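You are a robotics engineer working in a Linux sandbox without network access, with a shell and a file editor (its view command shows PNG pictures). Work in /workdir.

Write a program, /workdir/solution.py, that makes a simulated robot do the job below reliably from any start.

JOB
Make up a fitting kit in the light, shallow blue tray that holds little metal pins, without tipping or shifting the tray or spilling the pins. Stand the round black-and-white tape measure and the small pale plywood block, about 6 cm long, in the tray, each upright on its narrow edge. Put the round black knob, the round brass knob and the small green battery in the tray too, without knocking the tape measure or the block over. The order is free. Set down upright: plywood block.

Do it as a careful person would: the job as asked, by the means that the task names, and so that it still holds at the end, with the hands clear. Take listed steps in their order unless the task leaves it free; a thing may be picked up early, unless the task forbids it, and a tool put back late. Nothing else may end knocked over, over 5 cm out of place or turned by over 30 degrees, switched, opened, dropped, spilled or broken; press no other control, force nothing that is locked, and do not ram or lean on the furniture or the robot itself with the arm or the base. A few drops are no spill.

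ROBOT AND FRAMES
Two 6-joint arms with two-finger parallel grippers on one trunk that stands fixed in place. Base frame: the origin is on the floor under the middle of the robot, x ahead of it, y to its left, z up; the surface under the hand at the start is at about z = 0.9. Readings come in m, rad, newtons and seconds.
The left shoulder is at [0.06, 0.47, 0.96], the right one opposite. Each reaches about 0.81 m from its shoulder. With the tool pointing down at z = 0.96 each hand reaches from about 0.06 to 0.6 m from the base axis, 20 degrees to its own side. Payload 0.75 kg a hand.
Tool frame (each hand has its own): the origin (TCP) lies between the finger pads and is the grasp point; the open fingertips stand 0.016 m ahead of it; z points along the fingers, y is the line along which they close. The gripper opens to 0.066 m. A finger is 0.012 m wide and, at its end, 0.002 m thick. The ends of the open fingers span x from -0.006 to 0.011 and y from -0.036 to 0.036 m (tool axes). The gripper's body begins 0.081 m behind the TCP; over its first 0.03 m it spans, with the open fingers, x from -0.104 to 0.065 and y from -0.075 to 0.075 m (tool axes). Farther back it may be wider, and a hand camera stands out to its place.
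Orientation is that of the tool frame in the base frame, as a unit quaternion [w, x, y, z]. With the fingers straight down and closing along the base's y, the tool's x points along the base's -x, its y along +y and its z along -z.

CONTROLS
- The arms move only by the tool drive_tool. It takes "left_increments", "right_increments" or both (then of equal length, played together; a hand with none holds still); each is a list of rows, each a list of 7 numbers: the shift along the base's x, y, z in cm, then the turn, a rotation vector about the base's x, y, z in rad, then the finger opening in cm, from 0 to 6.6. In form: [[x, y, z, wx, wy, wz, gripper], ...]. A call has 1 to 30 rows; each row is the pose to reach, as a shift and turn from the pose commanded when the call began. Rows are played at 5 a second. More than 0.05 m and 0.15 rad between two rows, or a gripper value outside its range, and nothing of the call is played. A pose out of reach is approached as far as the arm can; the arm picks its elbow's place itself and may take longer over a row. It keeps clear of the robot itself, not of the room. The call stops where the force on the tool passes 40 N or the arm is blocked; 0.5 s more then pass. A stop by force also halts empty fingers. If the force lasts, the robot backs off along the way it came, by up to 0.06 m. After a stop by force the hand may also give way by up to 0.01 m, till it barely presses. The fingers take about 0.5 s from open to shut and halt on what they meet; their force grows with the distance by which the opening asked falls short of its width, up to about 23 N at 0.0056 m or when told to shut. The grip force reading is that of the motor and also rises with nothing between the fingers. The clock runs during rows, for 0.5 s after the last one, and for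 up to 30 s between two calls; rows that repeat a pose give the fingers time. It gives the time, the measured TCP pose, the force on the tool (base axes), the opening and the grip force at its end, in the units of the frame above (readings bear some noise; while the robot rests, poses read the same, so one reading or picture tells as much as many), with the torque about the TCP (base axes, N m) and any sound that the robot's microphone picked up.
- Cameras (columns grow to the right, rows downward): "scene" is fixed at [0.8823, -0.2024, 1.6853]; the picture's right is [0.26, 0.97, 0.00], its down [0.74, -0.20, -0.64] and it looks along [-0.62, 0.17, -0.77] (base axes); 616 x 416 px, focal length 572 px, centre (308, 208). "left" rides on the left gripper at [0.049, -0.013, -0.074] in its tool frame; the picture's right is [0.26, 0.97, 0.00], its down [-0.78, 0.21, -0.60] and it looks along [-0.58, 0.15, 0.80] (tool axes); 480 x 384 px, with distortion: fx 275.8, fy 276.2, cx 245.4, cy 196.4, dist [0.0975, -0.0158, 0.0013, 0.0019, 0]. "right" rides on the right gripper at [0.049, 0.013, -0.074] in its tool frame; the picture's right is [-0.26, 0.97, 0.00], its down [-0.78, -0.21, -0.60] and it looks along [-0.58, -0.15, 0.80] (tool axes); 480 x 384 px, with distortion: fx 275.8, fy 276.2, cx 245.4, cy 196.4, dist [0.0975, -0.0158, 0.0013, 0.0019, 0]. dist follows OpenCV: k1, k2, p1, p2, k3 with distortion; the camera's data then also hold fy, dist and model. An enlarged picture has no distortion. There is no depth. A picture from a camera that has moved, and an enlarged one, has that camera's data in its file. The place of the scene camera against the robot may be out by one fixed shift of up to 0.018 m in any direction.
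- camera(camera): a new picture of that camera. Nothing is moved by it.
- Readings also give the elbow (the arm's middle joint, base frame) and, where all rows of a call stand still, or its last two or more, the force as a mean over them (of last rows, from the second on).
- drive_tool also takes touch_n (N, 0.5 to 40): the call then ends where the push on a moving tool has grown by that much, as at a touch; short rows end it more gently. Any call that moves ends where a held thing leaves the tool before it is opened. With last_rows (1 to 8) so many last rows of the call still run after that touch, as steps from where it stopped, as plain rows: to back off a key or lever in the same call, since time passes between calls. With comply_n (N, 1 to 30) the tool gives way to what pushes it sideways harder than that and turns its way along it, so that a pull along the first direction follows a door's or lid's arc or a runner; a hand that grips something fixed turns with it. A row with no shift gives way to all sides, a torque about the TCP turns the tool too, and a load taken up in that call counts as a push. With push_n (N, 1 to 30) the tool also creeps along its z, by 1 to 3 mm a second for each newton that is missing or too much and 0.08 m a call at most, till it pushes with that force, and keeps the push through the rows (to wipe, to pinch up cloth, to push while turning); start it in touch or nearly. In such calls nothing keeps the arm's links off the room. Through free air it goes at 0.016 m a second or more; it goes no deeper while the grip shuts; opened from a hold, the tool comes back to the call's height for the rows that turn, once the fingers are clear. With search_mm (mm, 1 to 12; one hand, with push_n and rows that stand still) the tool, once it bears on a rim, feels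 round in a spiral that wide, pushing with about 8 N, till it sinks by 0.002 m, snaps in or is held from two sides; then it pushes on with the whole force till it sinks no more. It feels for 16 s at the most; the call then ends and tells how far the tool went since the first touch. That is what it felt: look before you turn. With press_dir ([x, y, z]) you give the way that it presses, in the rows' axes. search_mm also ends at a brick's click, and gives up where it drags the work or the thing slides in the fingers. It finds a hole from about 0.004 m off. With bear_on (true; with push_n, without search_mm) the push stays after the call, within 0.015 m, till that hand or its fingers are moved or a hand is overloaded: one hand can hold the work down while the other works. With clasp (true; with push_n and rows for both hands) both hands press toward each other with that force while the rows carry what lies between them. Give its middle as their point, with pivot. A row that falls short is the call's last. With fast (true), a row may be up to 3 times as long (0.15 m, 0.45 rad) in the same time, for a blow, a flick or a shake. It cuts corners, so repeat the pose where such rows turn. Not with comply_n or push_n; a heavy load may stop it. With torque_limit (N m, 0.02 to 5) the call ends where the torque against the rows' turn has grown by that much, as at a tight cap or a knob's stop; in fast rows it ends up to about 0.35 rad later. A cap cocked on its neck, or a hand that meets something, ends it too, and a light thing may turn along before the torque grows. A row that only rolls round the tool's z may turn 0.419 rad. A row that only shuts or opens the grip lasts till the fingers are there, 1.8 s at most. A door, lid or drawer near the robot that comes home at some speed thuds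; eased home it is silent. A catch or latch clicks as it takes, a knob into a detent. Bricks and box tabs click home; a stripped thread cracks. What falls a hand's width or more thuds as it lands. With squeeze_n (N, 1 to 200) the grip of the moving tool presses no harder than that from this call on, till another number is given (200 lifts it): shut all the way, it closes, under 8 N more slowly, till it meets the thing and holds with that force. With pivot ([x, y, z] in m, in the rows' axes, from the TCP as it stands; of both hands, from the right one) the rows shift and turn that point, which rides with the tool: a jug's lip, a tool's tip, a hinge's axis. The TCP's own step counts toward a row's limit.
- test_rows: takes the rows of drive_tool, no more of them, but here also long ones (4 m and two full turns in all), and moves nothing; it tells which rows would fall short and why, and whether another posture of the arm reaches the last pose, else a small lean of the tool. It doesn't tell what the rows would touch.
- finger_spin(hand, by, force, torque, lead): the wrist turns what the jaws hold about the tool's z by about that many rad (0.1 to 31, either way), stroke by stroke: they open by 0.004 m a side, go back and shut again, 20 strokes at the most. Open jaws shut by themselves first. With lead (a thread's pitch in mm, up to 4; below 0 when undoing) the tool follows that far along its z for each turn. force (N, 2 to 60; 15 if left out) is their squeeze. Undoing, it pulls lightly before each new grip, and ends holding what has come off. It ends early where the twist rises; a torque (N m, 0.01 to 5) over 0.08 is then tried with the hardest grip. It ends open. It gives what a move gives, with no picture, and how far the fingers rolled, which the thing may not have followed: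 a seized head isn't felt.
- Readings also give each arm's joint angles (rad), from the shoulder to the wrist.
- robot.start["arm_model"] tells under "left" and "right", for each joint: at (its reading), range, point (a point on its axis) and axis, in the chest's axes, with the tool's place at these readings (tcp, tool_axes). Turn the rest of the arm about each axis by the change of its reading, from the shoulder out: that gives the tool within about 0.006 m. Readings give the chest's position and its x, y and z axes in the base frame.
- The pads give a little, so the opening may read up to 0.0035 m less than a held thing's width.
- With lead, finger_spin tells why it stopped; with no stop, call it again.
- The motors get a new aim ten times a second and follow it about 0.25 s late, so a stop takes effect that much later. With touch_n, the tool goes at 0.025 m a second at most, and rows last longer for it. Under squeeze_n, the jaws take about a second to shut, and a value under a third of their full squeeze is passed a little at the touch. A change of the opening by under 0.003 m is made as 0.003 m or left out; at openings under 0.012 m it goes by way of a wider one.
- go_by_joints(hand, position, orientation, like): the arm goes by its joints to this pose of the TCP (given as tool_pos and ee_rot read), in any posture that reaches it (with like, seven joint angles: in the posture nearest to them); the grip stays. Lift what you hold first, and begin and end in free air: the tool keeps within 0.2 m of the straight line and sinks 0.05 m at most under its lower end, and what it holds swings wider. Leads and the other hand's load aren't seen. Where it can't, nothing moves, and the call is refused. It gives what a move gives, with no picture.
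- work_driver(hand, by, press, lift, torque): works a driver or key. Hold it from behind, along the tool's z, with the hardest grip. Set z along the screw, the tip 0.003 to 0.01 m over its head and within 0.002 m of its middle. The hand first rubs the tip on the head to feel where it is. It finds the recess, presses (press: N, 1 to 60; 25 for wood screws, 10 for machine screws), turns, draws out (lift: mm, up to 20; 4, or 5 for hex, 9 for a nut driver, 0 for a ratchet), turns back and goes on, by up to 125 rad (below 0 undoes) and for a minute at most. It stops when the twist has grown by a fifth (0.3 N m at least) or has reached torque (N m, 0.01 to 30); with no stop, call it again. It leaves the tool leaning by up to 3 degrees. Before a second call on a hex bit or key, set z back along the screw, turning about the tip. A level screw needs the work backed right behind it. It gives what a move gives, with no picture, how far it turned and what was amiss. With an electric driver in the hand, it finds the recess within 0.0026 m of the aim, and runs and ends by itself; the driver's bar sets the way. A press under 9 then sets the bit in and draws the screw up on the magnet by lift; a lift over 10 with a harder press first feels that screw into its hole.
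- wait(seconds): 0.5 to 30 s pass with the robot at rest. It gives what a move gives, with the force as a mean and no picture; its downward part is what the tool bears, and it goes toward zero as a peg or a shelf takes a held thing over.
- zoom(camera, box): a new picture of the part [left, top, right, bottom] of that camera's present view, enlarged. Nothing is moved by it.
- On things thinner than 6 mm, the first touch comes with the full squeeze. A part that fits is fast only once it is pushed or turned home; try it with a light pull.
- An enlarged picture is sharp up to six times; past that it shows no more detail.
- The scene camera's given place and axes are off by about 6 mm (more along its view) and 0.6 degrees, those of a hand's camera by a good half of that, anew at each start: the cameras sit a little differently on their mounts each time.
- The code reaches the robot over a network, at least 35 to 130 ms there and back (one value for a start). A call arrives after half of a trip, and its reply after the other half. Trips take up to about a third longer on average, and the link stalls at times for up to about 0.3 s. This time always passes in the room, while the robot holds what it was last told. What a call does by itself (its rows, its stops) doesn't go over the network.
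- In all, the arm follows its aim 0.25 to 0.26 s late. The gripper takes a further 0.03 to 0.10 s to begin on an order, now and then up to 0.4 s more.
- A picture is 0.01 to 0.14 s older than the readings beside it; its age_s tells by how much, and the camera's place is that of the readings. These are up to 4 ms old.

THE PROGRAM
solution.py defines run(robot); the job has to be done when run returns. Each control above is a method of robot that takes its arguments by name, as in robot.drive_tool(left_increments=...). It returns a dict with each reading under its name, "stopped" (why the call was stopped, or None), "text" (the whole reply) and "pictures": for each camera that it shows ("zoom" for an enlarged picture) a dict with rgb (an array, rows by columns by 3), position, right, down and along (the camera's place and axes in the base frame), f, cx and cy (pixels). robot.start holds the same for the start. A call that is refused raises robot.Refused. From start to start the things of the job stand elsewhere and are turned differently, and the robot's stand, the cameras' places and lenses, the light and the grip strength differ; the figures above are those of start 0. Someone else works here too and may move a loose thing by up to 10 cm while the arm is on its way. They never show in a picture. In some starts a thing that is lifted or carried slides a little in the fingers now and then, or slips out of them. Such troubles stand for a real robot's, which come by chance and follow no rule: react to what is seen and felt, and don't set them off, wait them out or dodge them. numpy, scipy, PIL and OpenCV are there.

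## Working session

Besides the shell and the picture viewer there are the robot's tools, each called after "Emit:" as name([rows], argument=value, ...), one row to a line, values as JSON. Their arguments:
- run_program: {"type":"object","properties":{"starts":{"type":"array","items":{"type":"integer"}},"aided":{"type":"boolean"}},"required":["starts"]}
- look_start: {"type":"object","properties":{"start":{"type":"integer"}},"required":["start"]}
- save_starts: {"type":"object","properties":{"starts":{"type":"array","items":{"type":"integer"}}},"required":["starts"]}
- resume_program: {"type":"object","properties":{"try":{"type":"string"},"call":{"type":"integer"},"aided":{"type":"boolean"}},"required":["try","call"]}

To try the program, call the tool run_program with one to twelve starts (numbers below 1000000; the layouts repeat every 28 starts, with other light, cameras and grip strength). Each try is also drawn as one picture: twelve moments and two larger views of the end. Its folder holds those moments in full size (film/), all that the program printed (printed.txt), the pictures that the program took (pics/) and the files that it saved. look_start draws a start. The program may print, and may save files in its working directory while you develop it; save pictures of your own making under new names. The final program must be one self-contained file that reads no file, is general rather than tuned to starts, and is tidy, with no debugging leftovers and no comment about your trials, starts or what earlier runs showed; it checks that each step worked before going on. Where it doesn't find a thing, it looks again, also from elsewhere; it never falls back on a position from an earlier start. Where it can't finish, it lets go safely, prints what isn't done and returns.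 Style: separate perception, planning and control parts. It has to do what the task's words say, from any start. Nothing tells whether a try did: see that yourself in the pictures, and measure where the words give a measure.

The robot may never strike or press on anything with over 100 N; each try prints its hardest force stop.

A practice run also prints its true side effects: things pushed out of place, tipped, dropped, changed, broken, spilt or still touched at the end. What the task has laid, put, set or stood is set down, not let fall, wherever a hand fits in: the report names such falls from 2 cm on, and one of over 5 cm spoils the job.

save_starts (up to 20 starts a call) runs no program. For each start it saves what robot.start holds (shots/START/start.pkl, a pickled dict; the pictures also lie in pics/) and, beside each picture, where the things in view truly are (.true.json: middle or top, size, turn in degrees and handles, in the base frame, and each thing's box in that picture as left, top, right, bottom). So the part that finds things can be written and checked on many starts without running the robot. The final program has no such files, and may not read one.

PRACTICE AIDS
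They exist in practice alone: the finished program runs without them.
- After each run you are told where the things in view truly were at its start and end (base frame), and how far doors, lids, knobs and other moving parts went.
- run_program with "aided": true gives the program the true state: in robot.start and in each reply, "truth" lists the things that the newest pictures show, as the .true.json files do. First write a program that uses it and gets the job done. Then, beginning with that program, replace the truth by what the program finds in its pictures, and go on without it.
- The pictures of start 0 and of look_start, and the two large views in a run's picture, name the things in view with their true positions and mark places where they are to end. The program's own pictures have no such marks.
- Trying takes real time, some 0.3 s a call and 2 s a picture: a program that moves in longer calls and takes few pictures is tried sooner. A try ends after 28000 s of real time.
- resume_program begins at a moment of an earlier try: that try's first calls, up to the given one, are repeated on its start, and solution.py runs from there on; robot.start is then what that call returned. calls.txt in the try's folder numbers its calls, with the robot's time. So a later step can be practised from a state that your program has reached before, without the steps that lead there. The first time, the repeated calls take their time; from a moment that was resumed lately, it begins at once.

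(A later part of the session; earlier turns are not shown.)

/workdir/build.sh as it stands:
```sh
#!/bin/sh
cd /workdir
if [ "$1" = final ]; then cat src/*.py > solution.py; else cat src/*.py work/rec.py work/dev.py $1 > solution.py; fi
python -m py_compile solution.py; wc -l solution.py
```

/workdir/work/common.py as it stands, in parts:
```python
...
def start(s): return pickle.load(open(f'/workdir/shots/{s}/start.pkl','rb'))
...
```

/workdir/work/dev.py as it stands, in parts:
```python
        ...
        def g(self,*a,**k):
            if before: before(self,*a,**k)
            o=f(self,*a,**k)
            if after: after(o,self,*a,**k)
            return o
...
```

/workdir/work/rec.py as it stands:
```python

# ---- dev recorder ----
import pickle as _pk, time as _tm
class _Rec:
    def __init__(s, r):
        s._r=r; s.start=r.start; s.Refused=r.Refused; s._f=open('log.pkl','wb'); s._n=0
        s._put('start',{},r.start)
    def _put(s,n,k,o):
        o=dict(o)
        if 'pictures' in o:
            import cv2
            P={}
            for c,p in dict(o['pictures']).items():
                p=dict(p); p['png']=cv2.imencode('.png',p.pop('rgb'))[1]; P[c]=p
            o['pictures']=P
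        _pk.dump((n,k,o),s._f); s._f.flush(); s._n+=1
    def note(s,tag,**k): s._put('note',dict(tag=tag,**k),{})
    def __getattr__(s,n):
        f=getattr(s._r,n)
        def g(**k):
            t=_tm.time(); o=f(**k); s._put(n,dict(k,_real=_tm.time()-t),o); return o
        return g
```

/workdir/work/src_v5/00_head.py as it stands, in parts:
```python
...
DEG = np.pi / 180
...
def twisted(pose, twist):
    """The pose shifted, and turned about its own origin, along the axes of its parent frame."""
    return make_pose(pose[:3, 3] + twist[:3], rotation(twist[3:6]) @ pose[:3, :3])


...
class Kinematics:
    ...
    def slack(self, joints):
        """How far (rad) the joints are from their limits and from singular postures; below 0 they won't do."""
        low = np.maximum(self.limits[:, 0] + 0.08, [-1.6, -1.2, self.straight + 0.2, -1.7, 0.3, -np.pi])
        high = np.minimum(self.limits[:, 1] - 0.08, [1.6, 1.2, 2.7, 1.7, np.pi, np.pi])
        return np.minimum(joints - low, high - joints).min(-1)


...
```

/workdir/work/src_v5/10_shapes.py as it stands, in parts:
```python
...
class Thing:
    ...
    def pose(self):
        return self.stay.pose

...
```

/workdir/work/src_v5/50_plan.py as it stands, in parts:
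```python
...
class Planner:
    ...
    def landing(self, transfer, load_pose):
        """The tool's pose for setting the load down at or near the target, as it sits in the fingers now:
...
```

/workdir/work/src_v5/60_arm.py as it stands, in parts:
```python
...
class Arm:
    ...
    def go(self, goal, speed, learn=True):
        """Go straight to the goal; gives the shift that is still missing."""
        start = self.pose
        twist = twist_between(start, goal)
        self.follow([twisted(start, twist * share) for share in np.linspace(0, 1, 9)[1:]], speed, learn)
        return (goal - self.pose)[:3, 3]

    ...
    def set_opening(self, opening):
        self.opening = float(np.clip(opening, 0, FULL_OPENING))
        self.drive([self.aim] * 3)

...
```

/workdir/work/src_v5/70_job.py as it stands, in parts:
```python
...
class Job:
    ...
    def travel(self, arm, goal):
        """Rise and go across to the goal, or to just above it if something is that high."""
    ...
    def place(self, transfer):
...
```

Emit:
run_program(starts=[218,219,224,225,226,227,229,230,231,232,233,236])

```text
start 218: the program ran to its end; ended at 532 s after 347 calls; force stops 1, the hardest at 40 N; side effects: none; picture: runs/015_start218/film.png
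truly, at the start (base frame, m): tape measure middle [0.482, -0.316, 0.933], turned -54.0 degrees; hardware tray top [0.544, -0.032, 0.903], turned 170.0 degrees; plywood sample middle [0.497, 0.112, 0.925], turned 124.0 degrees; fresh battery middle [0.402, 0.271, 0.908], turned 124.0 degrees; hardware tray middle [0.544, -0.032, 0.917], turned 172.0 degrees; black knob middle [0.461, -0.196, 0.916], turned -166.0 degrees; cabinet knob middle [0.365, -0.355, 0.916], turned 42.0 degrees; shelf pin middle [0.489, 0.021, 0.906], turned -162.0 degrees; shelf pin middle [0.484, -0.007, 0.906], turned 172.0 degrees; shelf pin middle [0.523, 0.015, 0.906], turned -171.0 degrees; shelf pin middle [0.518, -0.012, 0.906], turned -164.0 degrees; shelf pin middle [0.557, 0.009, 0.906], turned -174.0 degrees; shelf pin middle [0.552, -0.018, 0.906], turned -164.0 degrees; shelf pin middle [0.591, 0.004, 0.906], turned 166.0 degrees; shelf pin middle [0.586, -0.024, 0.906], turned 145.0 degrees; shelf pin middle [0.581, -0.052, 0.906], turned 167.0 degrees
truly, at the end (base frame, m): tape measure middle [0.49, -0.053, 0.937], turned -20.0 degrees; plywood sample middle [0.552, -0.051, 0.929], turned 42.0 degrees; fresh battery middle [0.491, -0.018, 0.916], turned -18.0 degrees; hardware tray middle [0.545, -0.031, 0.917], turned 172.0 degrees; black knob middle [0.538, 0.004, 0.92], turned -117.0 degrees; cabinet knob middle [0.603, -0.014, 0.92], turned 112.0 degrees; small drawer front middle [0.45, 0.69, 0.909], turned 180.0 degrees; face frame rail middle [0.51, -0.725, 0.909], turned -90.0 degrees; face frame rail middle [0.51, -0.8, 0.909], turned -90.0 degrees; wood screw middle [0.647, -0.51, 0.927], slid to 0.0 (shut 0.0, open 0.014); wood screw middle [0.645, -0.39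, 0.927], slid to 0.0 (shut 0.0, open 0.014)
truly, parts that move: wood screw slides from 0 (shut) to 14 (open) mm: 0 at the start, 0 to 0 on the way, 0 at the end
The kit is complete.

start 219: the program ran to its end; ended at 601 s after 419 calls; force stops 4, the hardest at 40 N; side effects: none; picture: runs/015_start219/film.png
truly, at the start (base frame, m): tape measure middle [0.401, -0.15, 0.933], turned 98.0 degrees; hardware tray top [0.52, 0.084, 0.903], turned 166.0 degrees; plywood sample middle [0.5, 0.23, 0.925], turned -64.0 degrees; fresh battery middle [0.384, 0.258, 0.908], turned -10.0 degrees; hardware tray middle [0.52, 0.084, 0.917], turned 168.0 degrees; black knob middle [0.377, -0.042, 0.916], turned -151.0 degrees; cabinet knob middle [0.536, -0.115, 0.916], turned 64.0 degrees; shelf pin middle [0.469, 0.141, 0.906], turned -166.0 degrees; shelf pin middle [0.462, 0.114, 0.906], turned 167.0 degrees; shelf pin middle [0.503, 0.133, 0.906], turned -176.0 degrees; shelf pin middle [0.496, 0.106, 0.906], turned -169.0 degrees; shelf pin middle [0.536, 0.124, 0.906], turned -178.0 degrees; shelf pin middle [0.529, 0.097, 0.906], turned -168.0 degrees; shelf pin middle [0.57, 0.116, 0.906], turned 161.0 degrees; shelf pin middle [0.563, 0.089, 0.906], turned 140.0 degrees; shelf pin middle [0.556, 0.062, 0.906], turned 163.0 degrees
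truly, at the end (base frame, m): tape measure middle [0.471, 0.069, 0.937], turned 169.0 degrees; hardware tray top [0.52, 0.084, 0.903], turned 166.0 degrees; plywood sample middle [0.558, 0.04, 0.929], turned -106.0 degrees; fresh battery middle [0.47, 0.113, 0.917], turned -10.0 degrees; hardware tray middle [0.52, 0.084, 0.917], turned 168.0 degrees; black knob middle [0.536, 0.08, 0.92], turned 161.0 degrees; cabinet knob middle [0.594, 0.088, 0.917], turned 50.0 degrees; small drawer front middle [0.45, 0.74, 0.909], turned 180.0 degrees; face frame rail middle [0.51, -0.675, 0.909], turned -90.0 degrees; face frame rail middle [0.51, -0.75, 0.909], turned -90.0 degrees; wood screw middle [0.647, -0.46, 0.927], slid to 0.0 (shut 0.0, open 0.014)
truly, parts that move: wood screw slides from 0 (shut) to 14 (open) mm: 0 at the start, 0 to 0 on the way, 0 at the end
Setback: the brass knob is no longer where it was.
The kit is complete.

start 224: the program ran to its end; ended at 452 s after 328 calls; force stops 0; side effects: none; picture: runs/015_start224/film.png
truly, at the start (base frame, m): tape measure middle [0.443, -0.253, 0.933], turned 163.0 degrees; hardware tray top [0.456, 0.005, 0.903], turned -153.0 degrees; plywood sample middle [0.384, 0.183, 0.925], turned -168.0 degrees; fresh battery middle [0.423, 0.283, 0.908], turned -116.0 degrees; hardware tray middle [0.456, 0.005, 0.917], turned -151.0 degrees; black knob middle [0.317, -0.15, 0.916], turned 166.0 degrees; cabinet knob middle [0.464, -0.326, 0.916], turned 20.0 degrees; shelf pin middle [0.38, 0.014, 0.906], turned -125.0 degrees; shelf pin middle [0.411, 0.03, 0.906], turned -135.0 degrees; shelf pin middle [0.393, -0.01, 0.906], turned -151.0 degrees; shelf pin middle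 [0.442, 0.046, 0.906], turned -137.0 degrees; shelf pin middle [0.424, 0.005, 0.906], turned -127.0 degrees; shelf pin middle [0.454, 0.021, 0.906], turned -127.0 degrees; shelf pin middle [0.472, 0.062, 0.906], turned -157.0 degrees; shelf pin middle [0.485, 0.037, 0.906], turned -179.0 degrees; face frame rail middle [0.46, -0.725, 0.909], turned -90.0 degrees
truly, at the end (base frame, m): tape measure middle [0.43, -0.037, 0.937], turned 29.0 degrees; plywood sample middle [0.505, -0.014, 0.929], turned 119.0 degrees; fresh battery middle [0.404, 0.006, 0.917], turned 119.0 degrees; hardware tray middle [0.457, 0.006, 0.917], turned -151.0 degrees; black knob middle [0.494, 0.059, 0.92], turned -138.0 degrees; cabinet knob middle [0.475, 0.016, 0.92], turned -10.0 degrees; small drawer front middle [0.4, 0.69, 0.909], turned 180.0 degrees; face frame rail middle [0.46, -0.725, 0.909], turned -90.0 degrees; face frame rail middle [0.46, -0.8, 0.909], turned -90.0 degrees; wood screw middle [0.597, -0.51, 0.927], slid to 0.0 (shut 0.0, open 0.014); oak block middle [0.62, 0.69, 0.932], turned -180.0 degrees; wood screw middle [0.595, -0.39, 0.927], slid to 0.0 (shut 0.0, open 0.014); drawer side middle [0.595, -0.39, 0.913], turned 91.0 degrees
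truly, parts that move: wood screw slides from 0 (shut) to 14 (open) mm: 0 at the start, 0 to 0 on the way, 0 at the end
The kit is complete.

start 225: the program ran to its end; ended at 533 s after 391 calls; force stops 1, the hardest at 40 N; side effects: none; picture: runs/015_start225/film.png
truly, at the start (base frame, m): tape measure middle [0.456, -0.129, 0.933], turned 138.0 degrees; hardware tray top [0.435, 0.091, 0.903], turned 37.0 degrees; plywood sample middle [0.479, 0.25, 0.925], turned 94.0 degrees; fresh battery middle [0.408, 0.314, 0.908], turned 81.0 degrees; hardware tray middle [0.435, 0.091, 0.917], turned 39.0 degrees; black knob middle [0.433, -0.227, 0.916], turned 36.0 degrees; cabinet knob middle [0.54, -0.331, 0.916], turned 120.0 degrees; shelf pin middle [0.367, 0.057, 0.906], turned 35.0 degrees; shelf pin middle [0.395, 0.077, 0.906], turned 34.0 degrees; shelf pin middle [0.384, 0.034, 0.906], turned 36.0 degrees; shelf pin middle [0.412, 0.055, 0.906], turned 11.0 degrees; shelf pin middle [0.401, 0.012, 0.906], turned 15.0 degrees; shelf pin middle [0.439, 0.076, 0.906], turned 63.0 degrees; shelf pin middle [0.429, 0.033, 0.906], turned 32.0 degrees; shelf pin middle [0.456, 0.053, 0.906], turned 53.0 degrees; shelf pin middle [0.467, 0.096, 0.906], turned 63.0 degrees
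truly, at the end (base frame, m): tape measure middle [0.459, 0.141, 0.937], turned -141.0 degrees; hardware tray top [0.436, 0.09, 0.903], turned 37.0 degrees; plywood sample middle [0.391, 0.098, 0.929], turned 126.0 degrees; fresh battery middle [0.443, 0.065, 0.917], turned 132.0 degrees; hardware tray middle [0.436, 0.09, 0.917], turned 39.0 degrees; black knob middle [0.411, 0.041, 0.92], turned 5.0 degrees; cabinet knob middle [0.497, 0.098, 0.92], turned 67.0 degrees; small drawer front middle [0.45, 0.74, 0.909], turned -180.0 degrees; face frame rail middle [0.51, -0.675, 0.909], turned -90.0 degrees; face frame rail middle [0.51, -0.75, 0.909], turned -90.0 degrees; wood screw middle [0.647, -0.46, 0.927], slid to 0.0 (shut 0.0, open 0.014); oak block middle [0.67, 0.74, 0.932], turned -180.0 degrees
truly, parts that move: wood screw slides from 0 (shut) to 14 (open) mm: 0 at the start, 0 to 0 on the way, 0 at the end
The kit is complete.

start 226: the program ran to its end; ended at 577 s after 450 calls; force stops 0; side effects: none; picture: runs/015_start226/film.png
truly, at the start (base frame, m): tape measure middle [0.563, -0.113, 0.933], turned -180.0 degrees; hardware tray top [0.524, 0.054, 0.903], turned 118.0 degrees; plywood sample middle [0.395, 0.236, 0.925], turned -46.0 degrees; fresh battery middle [0.501, 0.417, 0.908], turned -124.0 degrees; hardware tray middle [0.524, 0.054, 0.917], turned 120.0 degrees; black knob middle [0.37, -0.113, 0.916], turned -25.0 degrees; cabinet knob middle [0.32, -0.218, 0.916], turned -106.0 degrees; face frame rail middle [0.46, -0.675, 0.909], turned -90.0 degrees; shelf pin middle [0.507, 0.117, 0.906], turned 120.0 degrees; face frame rail middle [0.46, -0.75, 0.909], turned -90.0 degrees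; shelf pin middle [0.532, 0.13, 0.906], turned 146.0 degrees; shelf pin middle [0.524, 0.086, 0.906], turned 144.0 degrees; shelf pin middle [0.548, 0.1, 0.906], turned 137.0 degrees; shelf pin middle [0.54, 0.056, 0.906], turned 144.0 degrees; shelf pin middle [0.565, 0.069, 0.906], turned 134.0 degrees; shelf pin middle [0.532, 0.012, 0.906], turned 115.0 degrees
truly, at the end (base frame, m): tape measure middle [0.481, 0.076, 0.937], turned 123.0 degrees; hardware tray top [0.525, 0.053, 0.903], turned 118.0 degrees; plywood sample middle [0.513, 0.003, 0.929], turned -162.0 degrees; fresh battery middle [0.51, 0.111, 0.917], turned 124.0 degrees; hardware tray middle [0.525, 0.053, 0.917], turned 120.0 degrees; black knob middle [0.573, 0.021, 0.92], turned 34.0 degrees; cabinet knob middle [0.542, 0.073, 0.92], turned 31.0 degrees; small drawer front middle [0.4, 0.74, 0.909], turned 180.0 degrees; face frame rail middle [0.46, -0.675, 0.909], turned -90.0 degrees; face frame rail middle [0.46, -0.75, 0.909], turned -90.0 degrees; wood screw middle [0.597, -0.46, 0.927], slid to 0.0 (shut 0.0, open 0.014); wood screw middle [0.595, -0.34, 0.927], slid to 0.0 (shut 0.0, open 0.014); drawer side middle [0.595, -0.34, 0.913], turned 91.0 degrees
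truly, parts that move: wood screw slides from 0 (shut) to 14 (open) mm: 0 at the start, 0 to 0 on the way, 0 at the end
Setback: the brass knob is no longer where it was.
The kit is complete.

start 227: the program ran to its end; ended at 762 s after 532 calls; force stops 0; side effects: none; picture: runs/015_start227/film.png
truly, at the start (base frame, m): tape measure middle [0.393, -0.128, 0.933], turned -155.0 degrees; hardware tray top [0.534, 0.054, 0.903], turned 99.0 degrees; plywood sample middle [0.383, 0.337, 0.925], turned -38.0 degrees; fresh battery middle [0.456, 0.263, 0.908], turned -16.0 degrees; hardware tray middle [0.534, 0.054, 0.917], turned 101.0 degrees; black knob middle [0.386, -0.194, 0.916], turned 94.0 degrees; cabinet knob middle [0.436, -0.332, 0.916], turned 139.0 degrees; shelf pin middle [0.539, 0.119, 0.906], turned 100.0 degrees; shelf pin middle [0.532, -0.022, 0.906], turned 97.0 degrees; shelf pin middle [0.527, 0.012, 0.906], turned 96.0 degrees; shelf pin middle [0.545, 0.085, 0.906], turned 124.0 degrees; shelf pin middle [0.55, 0.051, 0.906], turned 124.0 degrees; shelf pin middle [0.567, 0.123, 0.906], turned 127.0 degrees; shelf pin middle [0.56, -0.018, 0.906], turned 98.0 degrees; shelf pin middle [0.555, 0.016, 0.906], turned 73.0 degrees; shelf pin middle [0.572, 0.089, 0.906], turned 117.0 degrees
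truly, at the end (base frame, m): tape measure middle [0.503, 0.096, 0.937], turned -78.0 degrees; hardware tray top [0.535, 0.052, 0.903], turned 99.0 degrees; plywood sample middle [0.508, 0.017, 0.929], turned -178.0 degrees; fresh battery middle [0.55, 0.117, 0.916], turned -76.0 degrees; hardware tray middle [0.535, 0.052, 0.917], turned 101.0 degrees; black knob middle [0.57, 0.005, 0.92], turned -26.0 degrees; cabinet knob middle [0.561, 0.068, 0.92], turned -55.0 degrees; face frame rail middle [0.46, -0.625, 0.909], turned -90.0 degrees; face frame rail middle [0.46, -0.7, 0.909], turned -90.0 degrees; small drawer front middle [0.4, 0.79, 0.909], turned 180.0 degrees; wood screw middle [0.597, -0.41, 0.927], slid to 0.0 (shut 0.0, open 0.014); oak block middle [0.62, 0.79, 0.932], turned -180.0 degrees; bored cabinet door middle [0.64, 0.4, 0.909], turned -90.0 degrees
truly, parts that move: wood screw slides from 0 (shut) to 14 (open) mm: 0 at the start, 0 to 0 on the way, 0 at the end
Setback: the black knob is no longer where it was.
The kit is complete.

start 229: the program ran to its end; ended at 471 s after 347 calls; force stops 0; side effects: none; picture: runs/015_start229/film.png
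truly, at the start (base frame, m): tape measure middle [0.514, -0.19, 0.933], turned -125.0 degrees; hardware tray top [0.39, 0.019, 0.903], turned 56.0 degrees; plywood sample middle [0.526, 0.169, 0.925], turned -84.0 degrees; fresh battery middle [0.523, 0.281, 0.908], turned -142.0 degrees; hardware tray middle [0.39, 0.019, 0.917], turned 58.0 degrees; black knob middle [0.442, -0.207, 0.916], turned -17.0 degrees; cabinet knob middle [0.466, -0.275, 0.916], turned -72.0 degrees; shelf pin middle [0.357, -0.007, 0.906], turned 53.0 degrees; shelf pin middle [0.337, -0.035, 0.906], turned 54.0 degrees; shelf pin middle [0.419, 0.035, 0.906], turned 82.0 degrees; shelf pin middle [0.38, -0.023, 0.906], turned 30.0 degrees; shelf pin middle [0.438, 0.063, 0.906], turned 57.0 degrees; shelf pin middle [0.36, -0.051, 0.906], turned 55.0 degrees; shelf pin middle [0.461, 0.047, 0.906], turned 84.0 degrees; shelf pin middle [0.384, -0.067, 0.906], turned 33.0 degrees; face frame rail middle [0.51, -0.675, 0.909], turned -90.0 degrees
truly, at the end (base frame, m): tape measure middle [0.397, 0.075, 0.937], turned -122.0 degrees; hardware tray top [0.39, 0.019, 0.903], turned 56.0 degrees; plywood sample middle [0.335, -0.007, 0.929], turned 146.0 degrees; fresh battery middle [0.436, 0.036, 0.917], turned 147.0 degrees; hardware tray middle [0.39, 0.019, 0.917], turned 58.0 degrees; black knob middle [0.386, -0.039, 0.92], turned 164.0 degrees; cabinet knob middle [0.383, 0.005, 0.92], turned -11.0 degrees; small drawer front middle [0.45, 0.74, 0.909], turned -180.0 degrees; face frame rail middle [0.51, -0.675, 0.909], turned -90.0 degrees; face frame rail middle [0.51, -0.75, 0.909], turned -90.0 degrees; wood screw middle [0.647, -0.46, 0.927], slid to 0.0 (shut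 0.0, open 0.014); oak block middle [0.67, 0.74, 0.932], turned -180.0 degrees
truly, parts that move: wood screw slides from 0 (shut) to 14 (open) mm: 0 at the start, 0 to 0 on the way, 0 at the end
The kit is complete.

start 230: the program ran to its end; ended at 516 s after 337 calls; force stops 0; side effects: none; picture: runs/015_start230/film.png
truly, at the start (base frame, m): tape measure middle [0.39, -0.229, 0.933], turned -106.0 degrees; hardware tray top [0.449, 0.001, 0.903], turned -5.0 degrees; plywood sample middle [0.409, 0.195, 0.925], turned 42.0 degrees; fresh battery middle [0.495, 0.344, 0.908], turned 174.0 degrees; hardware tray middle [0.449, 0.001, 0.917], turned -3.0 degrees; black knob middle [0.331, -0.129, 0.916], turned 2.0 degrees; cabinet knob middle [0.301, -0.317, 0.916], turned 73.0 degrees; shelf pin middle [0.376, 0.02, 0.906], turned -6.0 degrees; shelf pin middle [0.373, -0.008, 0.906], turned -5.0 degrees; shelf pin middle [0.41, 0.017, 0.906], turned -8.0 degrees; shelf pin middle [0.371, -0.036, 0.906], turned -27.0 degrees; shelf pin middle [0.408, -0.011, 0.906], turned -30.0 degrees; shelf pin middle [0.405, -0.038, 0.906], turned -9.0 degrees; shelf pin middle [0.442, -0.013, 0.906], turned 21.0 degrees; shelf pin middle [0.44, -0.041, 0.906], turned 11.0 degrees; shelf pin middle [0.476, -0.016, 0.906], turned 21.0 degrees
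truly, at the end (base frame, m): tape measure middle [0.499, 0.024, 0.937], turned -167.0 degrees; hardware tray top [0.45, 0.0, 0.903], turned -5.0 degrees; plywood sample middle [0.395, 0.038, 0.929], turned -93.0 degrees; fresh battery middle [0.388, -0.001, 0.916], turned 177.0 degrees; hardware tray middle [0.45, 0.0, 0.917], turned -3.0 degrees; black knob middle [0.496, -0.034, 0.92], turned 23.0 degrees; cabinet knob middle [0.437, 0.006, 0.92], turned -32.0 degrees; face frame rail middle [0.46, -0.725, 0.909], turned -90.0 degrees; face frame rail middle [0.46, -0.8, 0.909], turned -90.0 degrees; wood screw middle [0.597, -0.51, 0.927], slid to 0.0 (shut 0.0, open 0.014); wood screw middle [0.595, -0.39, 0.927], slid to 0.0 (shut 0.0, open 0.014); drawer side middle [0.595, -0.39, 0.913], turned 91.0 degrees
truly, parts that move: wood screw slides from 0 (shut) to 14 (open) mm: 0 at the start, 0 to 0 on the way, 0 at the end
The kit is complete.

start 231: the program ran to its end; ended at 530 s after 387 calls; force stops 0; side effects: none; picture: runs/015_start231/film.png
truly, at the start (base frame, m): tape measure middle [0.361, -0.232, 0.933], turned -26.0 degrees; hardware tray top [0.529, -0.073, 0.903], turned -166.0 degrees; plywood sample middle [0.368, 0.006, 0.925], turned 8.0 degrees; fresh battery middle [0.466, 0.278, 0.908], turned 11.0 degrees; hardware tray middle [0.529, -0.073, 0.917], turned -164.0 degrees; black knob middle [0.362, -0.42, 0.916], turned 70.0 degrees; cabinet knob middle [0.4, -0.493, 0.916], turned 161.0 degrees; small drawer front middle [0.4, 0.59, 0.909], turned 180.0 degrees; shelf pin middle [0.571, -0.076, 0.906], turned -169.0 degrees; oak block middle [0.62, 0.59, 0.932], turned -180.0 degrees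; wood screw middle [0.593, -0.37, 0.927], slid to 0.0 (shut 0.0, open 0.014); shelf pin middle [0.605, -0.068, 0.906], turned -168.0 degrees; shelf pin middle [0.598, -0.04, 0.906], turned -167.0 degrees
truly, at the end (base frame, m): tape measure middle [0.489, -0.111, 0.937], turned -164.0 degrees; hardware tray top [0.53, -0.072, 0.903], turned -166.0 degrees; plywood sample middle [0.563, -0.098, 0.929], turned -89.0 degrees; fresh battery middle [0.538, -0.052, 0.917], turned -124.0 degrees; hardware tray middle [0.53, -0.072, 0.917], turned -164.0 degrees; black knob middle [0.478, -0.058, 0.92], turned -41.0 degrees; cabinet knob middle [0.585, -0.06, 0.92], turned 144.0 degrees; face frame rail middle [0.46, -0.825, 0.909], turned -90.0 degrees; wood screw middle [0.597, -0.61, 0.927], slid to 0.0 (shut 0.0, open 0.014); wood screw middle [0.595, -0.49, 0.927], slid to 0.0 (shut 0.0, open 0.014); drawer side middle [0.595, -0.49, 0.913], turned 91.0 degrees; face frame rail middle [0.46, -0.9, 0.909], turned -90.0 degrees; wood screw middle [0.593, -0.37, 0.927], slid to 0.0 (shut 0.0, open 0.014)
truly, parts that move: wood screw slides from 0 (shut) to 14 (open) mm: 0 at the start, 0 to 0 on the way, 0 at the end; drill trigger slides from 0 (shut) to 6 (open) mm: -0 at the start, -0 to -0 on the way, -0 at the end
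The kit is complete.

start 232: the program ran to its end; ended at 495 s after 339 calls; force stops 0; side effects: none; picture: runs/015_start232/film.png
truly, at the start (base frame, m): tape measure middle [0.374, -0.231, 0.933], turned -165.0 degrees; hardware tray top [0.495, 0.028, 0.903], turned 5.0 degrees; plywood sample middle [0.432, 0.355, 0.925], turned 103.0 degrees; fresh battery middle [0.409, 0.29, 0.908], turned 168.0 degrees; hardware tray middle [0.495, 0.028, 0.917], turned 7.0 degrees; black knob middle [0.334, 0.046, 0.916], turned 161.0 degrees; cabinet knob middle [0.495, -0.259, 0.916], turned -50.0 degrees; shelf pin middle [0.419, 0.034, 0.906], turned 3.0 degrees; shelf pin middle [0.422, 0.006, 0.906], turned 5.0 degrees; shelf pin middle [0.454, 0.037, 0.906], turned 2.0 degrees; shelf pin middle [0.456, 0.009, 0.906], turned -20.0 degrees; shelf pin middle [0.491, 0.013, 0.906], turned 31.0 degrees; shelf pin middle [0.525, 0.016, 0.906], turned 31.0 degrees; shelf pin middle [0.559, 0.019, 0.906], turned 7.0 degrees; shelf pin middle [0.562, -0.009, 0.906], turned 33.0 degrees; wood screw middle [0.593, -0.17, 0.927], slid to 0.0 (shut 0.0, open 0.014)
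truly, at the end (base frame, m): tape measure middle [0.541, 0.059, 0.937], turned -158.0 degrees; hardware tray top [0.496, 0.028, 0.903], turned 5.0 degrees; plywood sample middle [0.437, 0.053, 0.929], turned 101.0 degrees; fresh battery middle [0.451, 0.001, 0.917], turned 124.0 degrees; hardware tray middle [0.496, 0.028, 0.917], turned 7.0 degrees; black knob middle [0.546, 0.001, 0.92], turned 144.0 degrees; cabinet knob middle [0.481, 0.033, 0.92], turned -151.0 degrees; face frame rail middle [0.46, -0.625, 0.909], turned -90.0 degrees; face frame rail middle [0.46, -0.7, 0.909], turned -90.0 degrees; small drawer front middle [0.4, 0.79, 0.909], turned 180.0 degrees; oak block middle [0.62, 0.79, 0.932], turned -180.0 degrees; bored cabinet door middle [0.64, 0.4, 0.909], turned -90.0 degrees
truly, parts that move: wood screw slides from 0 (shut) to 14 (open) mm: 0 at the start, 0 to 0 on the way, 0 at the end
The kit is complete.

start 233: the program ran to its end; ended at 551 s after 382 calls; force stops 0; side effects: none; picture: runs/015_start233/film.png
truly, at the start (base frame, m): tape measure middle [0.391, -0.246, 0.933], turned 101.0 degrees; hardware tray top [0.509, 0.053, 0.903], turned -97.0 degrees; plywood sample middle [0.393, 0.18, 0.925], turned -17.0 degrees; fresh battery middle [0.418, 0.311, 0.908], turned 75.0 degrees; hardware tray middle [0.509, 0.053, 0.917], turned -95.0 degrees; black knob middle [0.332, -0.159, 0.916], turned -42.0 degrees; cabinet knob middle [0.477, -0.33, 0.916], turned -177.0 degrees; shelf pin middle [0.467, 0.064, 0.906], turned -82.0 degrees; shelf pin middle [0.472, 0.099, 0.906], turned -102.0 degrees; shelf pin middle [0.463, 0.03, 0.906], turned -79.0 degrees; shelf pin middle [0.476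, 0.133, 0.906], turned -120.0 degrees; shelf pin middle [0.458, -0.004, 0.906], turned -69.0 degrees; shelf pin middle [0.499, 0.095, 0.906], turned -123.0 degrees; shelf pin middle [0.495, 0.061, 0.906], turned -72.0 degrees; shelf pin middle [0.49, 0.026, 0.906], turned -72.0 degrees; shelf pin middle [0.504, 0.129, 0.906], turned -98.0 degrees
truly, at the end (base frame, m): tape measure middle [0.531, 0.005, 0.937], turned 69.0 degrees; hardware tray top [0.51, 0.052, 0.903], turned -97.0 degrees; plywood sample middle [0.551, 0.081, 0.929], turned 10.0 degrees; fresh battery middle [0.495, 0.104, 0.917], turned -179.0 degrees; hardware tray middle [0.51, 0.052, 0.917], turned -95.0 degrees; black knob middle [0.513, 0.065, 0.92], turned -70.0 degrees; cabinet knob middle [0.475, 0.04, 0.92], turned 167.0 degrees; face frame rail middle [0.46, -0.625, 0.909], turned -90.0 degrees; face frame rail middle [0.46, -0.7, 0.909], turned -90.0 degrees; wood screw middle [0.597, -0.41, 0.927], slid to 0.0 (shut 0.0, open 0.014); bored cabinet door middle [0.64, 0.4, 0.909], turned -90.0 degrees
truly, parts that move: wood screw slides from 0 (shut) to 14 (open) mm: 0 at the start, 0 to 0 on the way, 0 at the end
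The kit is complete.

start 236: the program ran to its end; ended at 446 s after 329 calls; force stops 0; side effects: none; picture: runs/015_start236/film.png
truly, at the start (base frame, m): tape measure middle [0.48, -0.188, 0.933], turned -100.0 degrees; hardware tray top [0.365, 0.028, 0.903], turned -171.0 degrees; plywood sample middle [0.472, 0.208, 0.925], turned 15.0 degrees; fresh battery middle [0.381, 0.369, 0.908], turned 180.0 degrees; hardware tray middle [0.365, 0.028, 0.917], turned -169.0 degrees; black knob middle [0.502, -0.092, 0.916], turned -46.0 degrees; cabinet knob middle [0.454, -0.283, 0.916], turned 50.0 degrees; shelf pin middle [0.296, 0.061, 0.906], turned -143.0 degrees; shelf pin middle [0.33, 0.066, 0.906], turned -153.0 degrees; shelf pin middle [0.3, 0.033, 0.906], turned -170.0 degrees; shelf pin middle [0.334, 0.039, 0.906], turned -146.0 degrees; shelf pin middle [0.364, 0.071, 0.906], turned -156.0 degrees; shelf pin middle [0.368, 0.044, 0.906], turned -146.0 degrees; shelf pin middle [0.398, 0.076, 0.906], turned -176.0 degrees; shelf pin middle [0.403, 0.049, 0.906], turned 163.0 degrees; shelf pin middle [0.407, 0.021, 0.906], turned -175.0 degrees
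truly, at the end (base frame, m): tape measure middle [0.322, -0.002, 0.937], turned -168.0 degrees; hardware tray top [0.365, 0.028, 0.903], turned -172.0 degrees; plywood sample middle [0.404, -0.008, 0.929], turned -78.0 degrees; fresh battery middle [0.414, 0.052, 0.917], turned 130.0 degrees; hardware tray middle [0.365, 0.028, 0.917], turned -170.0 degrees; black knob middle [0.382, 0.028, 0.92], turned 16.0 degrees; cabinet knob middle [0.313, 0.053, 0.92], turned 37.0 degrees; face frame rail middle [0.46, -0.675, 0.909], turned -90.0 degrees; face frame rail middle [0.46, -0.75, 0.909], turned -90.0 degrees; wood screw middle [0.595, -0.34, 0.927], slid to 0.0 (shut 0.0, open 0.014); drawer side middle [0.595, -0.34, 0.913], turned 91.0 degrees
truly, parts that move: wood screw slides from 0 (shut) to 14 (open) mm: 0 at the start, 0 to 0 on the way, 0 at the end
The kit is complete.
```

View /workdir/runs/015_start219/film.png

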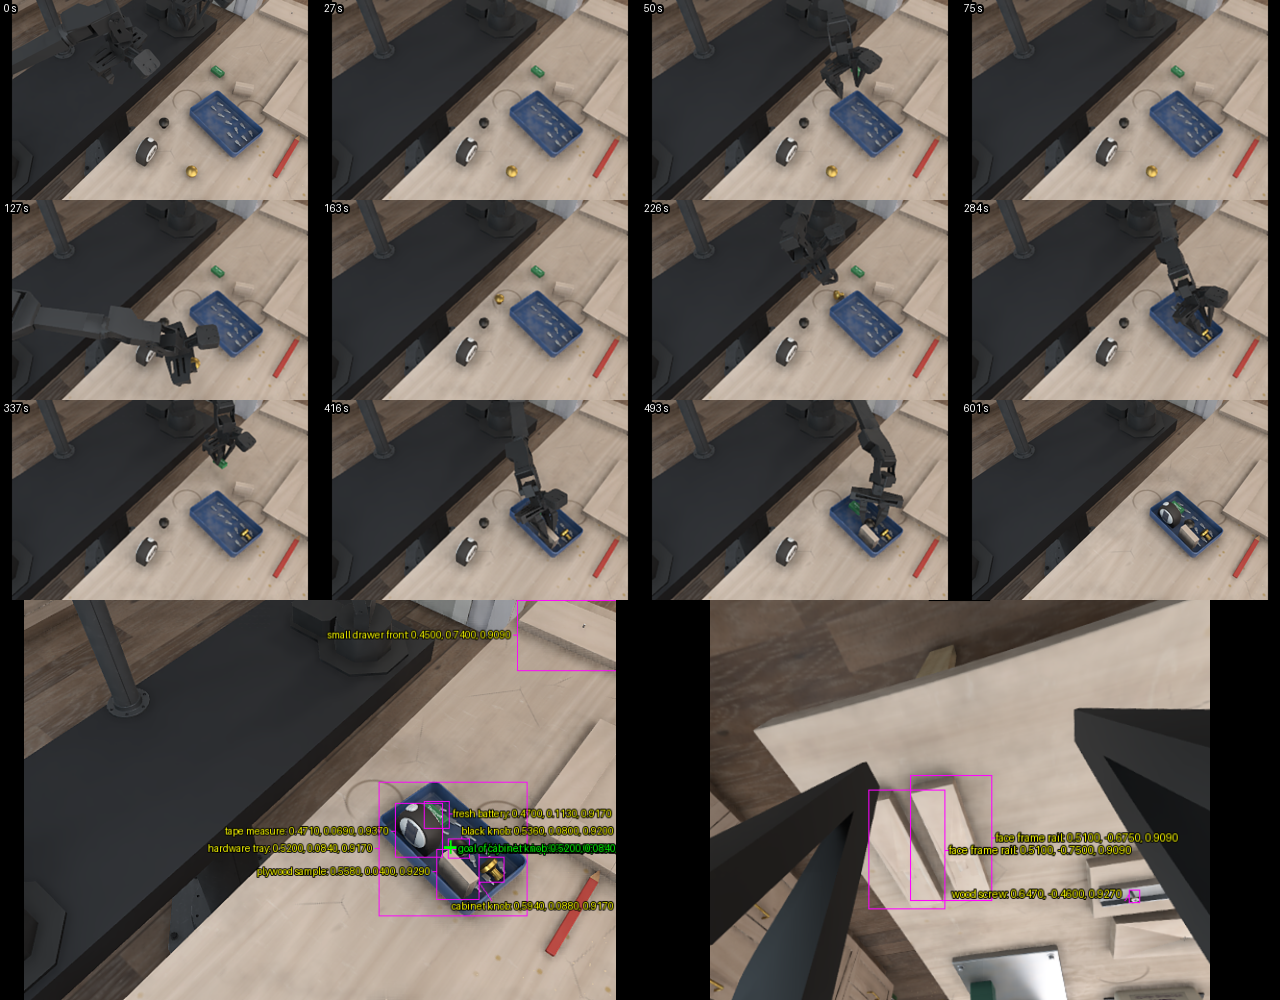

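```bash
cd /workdir/runs; head -5 015_start219/calls.txt | cut -c1-250; for r in 218 219 225; do echo == $r; grep -n -i -E "stop|force" 015_start$r/calls.txt | cut -c1-330 | head; done; ls 015_start219/film
```

```text
1 4.2 s drive_tool
2 10.8 s drive_tool
3 11.8 s drive_tool
4 11.8 s zoom
5 11.9 s zoom
== 218
== 219
== 225
00_0s.png
01_27s.png
02_50s.png
03_75s.png
04_127s.png
05_163s.png
06_226s.png
07_284s.png
08_337s.png
09_416s.png
10_493s.png
11_601s.png
```

```bash
cd /workdir; cat work/dev.py; ls runs | sed 's/_start.*//' | uniq -c | tr '\n' ' '; echo; for r in runs/008* runs/010*; do echo $r; cat $r/printed.txt | head -5; done; cd work; python summ.py '0*' 2>/dev/null | grep -E "(PLY|TAPE)\[[^]]*,-?([2-9][0-9]|1[0-9][0-9])\]" | cut -c1-250 | head
```

```text
# ---- dev hooks ----
_run=run
def run(robot):
    r=_Rec(robot); t0=_tm.time(); c0=_tm.process_time()
    def wrap(cls,name,before=None,after=None):
        f=getattr(cls,name); f=getattr(f,'_orig',f)
        def g(self,*a,**k):
            if before: before(self,*a,**k)
            o=f(self,*a,**k)
            if after: after(o,self,*a,**k)
            return o
        g._orig=f; setattr(cls,name,g)
    est=lambda lk:{t.name:(t.stances.index(t.shape),t.pose.copy(),t.stay.confirmed) for t in [lk.tray]+lk.things if t.stay}
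    wrap(Lookout,'track_all',after=lambda o,s,h=None:r.note('track',hand=h,est=est(s),errors=s.survey.errors.copy(),mounts=dict(s.survey.mounts),moved=[t.name for t in o]))
    wrap(Lookout,'confirm',after=lambda o,s,t,v,**k:r.note('confirm',name=t.name,cam=v and v.source[0],ok=o))
    wrap(Lookout,'search',after=lambda o,s,t,*a,**k:r.note('search',name=t.name,ok=o,est=est(s).get(t.name)))
    wrap(Lookout,'track_load',before=lambda s,a:r.note('load0',load=a.load_pose),after=lambda o,s,a:r.note('load',name=a.load.name,tool=a.pose,load=a.load_pose,width=a.width))
    wrap(Job,'carry_out',before=lambda s,t:r.note('transfer',name=t.thing.name,hand=t.grip.hand,grip=t.grip.pose,source=t.source,target=t.target,into=t.into_tray,pins=np.uint8(s.lookout.pins.distances/MM),layout=[(k.thing.name,k.pose,k.cost) for k in s.planner.layout]))
    wrap(Job,'release',before=lambda s,a:r.note('release',name=a.load.name,tool=a.pose,load=a.load_pose,width=a.width))
    wrap(Arm,'follow',after=lambda o,s,poses,speed,learn=True:r.note('move',hand=s.hand,err=twist_between(poses[-1],s.pose),speed=speed,learn=learn,trim=s.trim.copy(),pose=s.pose))
    wrap(Arm,'set_opening',after=lambda o,s,w:r.note('open',hand=s.hand,to=w,width=s.width))
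    try: _run(r)
    except Exception:
        import traceback; print(traceback.format_exc()[-1500:])
    r.camera(camera='scene'); print('real',round(_tm.time()-t0),'cpu',round(_tm.process_time()-c0))
      1 003       1 004       8 005       1 006      12 007       1 008      12 009       1 010      12 011      12 012       3 013      12 014      12 015 
runs/008_start6
0.42:35 0.44:29
right out ['0.44:27', '0.36:-37', '0.29:-36']
right in ['0.34:-26!', '0.41:-35!', '0.49:-34!', '0.58:38', '0.67:35', '0.75:33', '0.83:31', '0.91:29', '1.04:27']
right out ['0.91:-27', '0.80:-29', '0.71:-30', '0.60:-33', '0.51:-36', '0.42:-38', '0.35:-37']
right fast in 0.99:26
runs/010_start4
109.0 [0.5252, -0.0877, 0.9341] 0.0306 31.8 ([0.524, -0.083, 0.916], 0) None
110.0 [0.525, -0.0879, 0.9341] 0.0306 31.9 ([0.524, -0.083, 0.916], 0) None
111.0 [0.5239, -0.089, 0.9374] 0.0306 32.5 ([0.523, -0.085, 0.919], 1) None
111.9 [0.525, -0.0884, 0.9438] 0.0306 32.1 ([0.525, -0.084, 0.926], 1) None
112.9 [0.5249, -0.0881, 0.9481] 0.0306 32.0 ([0.525, -0.084, 0.93], 1) None
```

```bash
cd /workdir; cat > work/topple.py <<'E'

_run2=run
def run(robot):
    c=[t['centre'] for t in robot.start['truth'] if t['name']=='hardware tray' and 'centre' in t][0]
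    near=lambda *ps:any(abs(c[0]-x)+abs(c[1]-y)<.002 for x,y in ps)
    name=None if near((.544,-.032),(.52,.084),(.435,.091)) else 'tape measure' if near((.456,.005)) else 'plywood block'
    over=near((.39,.019),(.449,.001))
    state={'done':False}; place=getattr(Job.place,'_o',Job.place)
    def place2(self,tr):
        if tr.thing.name==name and not state['done']:
            state['done']=True; arm=self.arms[tr.grip.hand]
            if over: self.travel(arm,self.landing(arm,tr))
            ax=(arm.pose@arm.load_pose)[:3,0]
            goals=[twisted(arm.pose,np.r_[0,0,0 if over else -.015,s*ax*(38 if name[0]=='t' else 25)*DEG]) for s in (1,-1)]
            arm.go(max(goals,key=lambda g:self.survey.slack(arm.hand,g)-g[2,2]),.08)
            print('toppling',name,'over the tray' if over else '')
            arm.set_opening(.066); arm.set_opening(0)
        place(self,tr)
    place2._o=place; Job.place=place2
    _run2(robot)
E
./build.sh work/topple.py
```

```text
1976 solution.py
```

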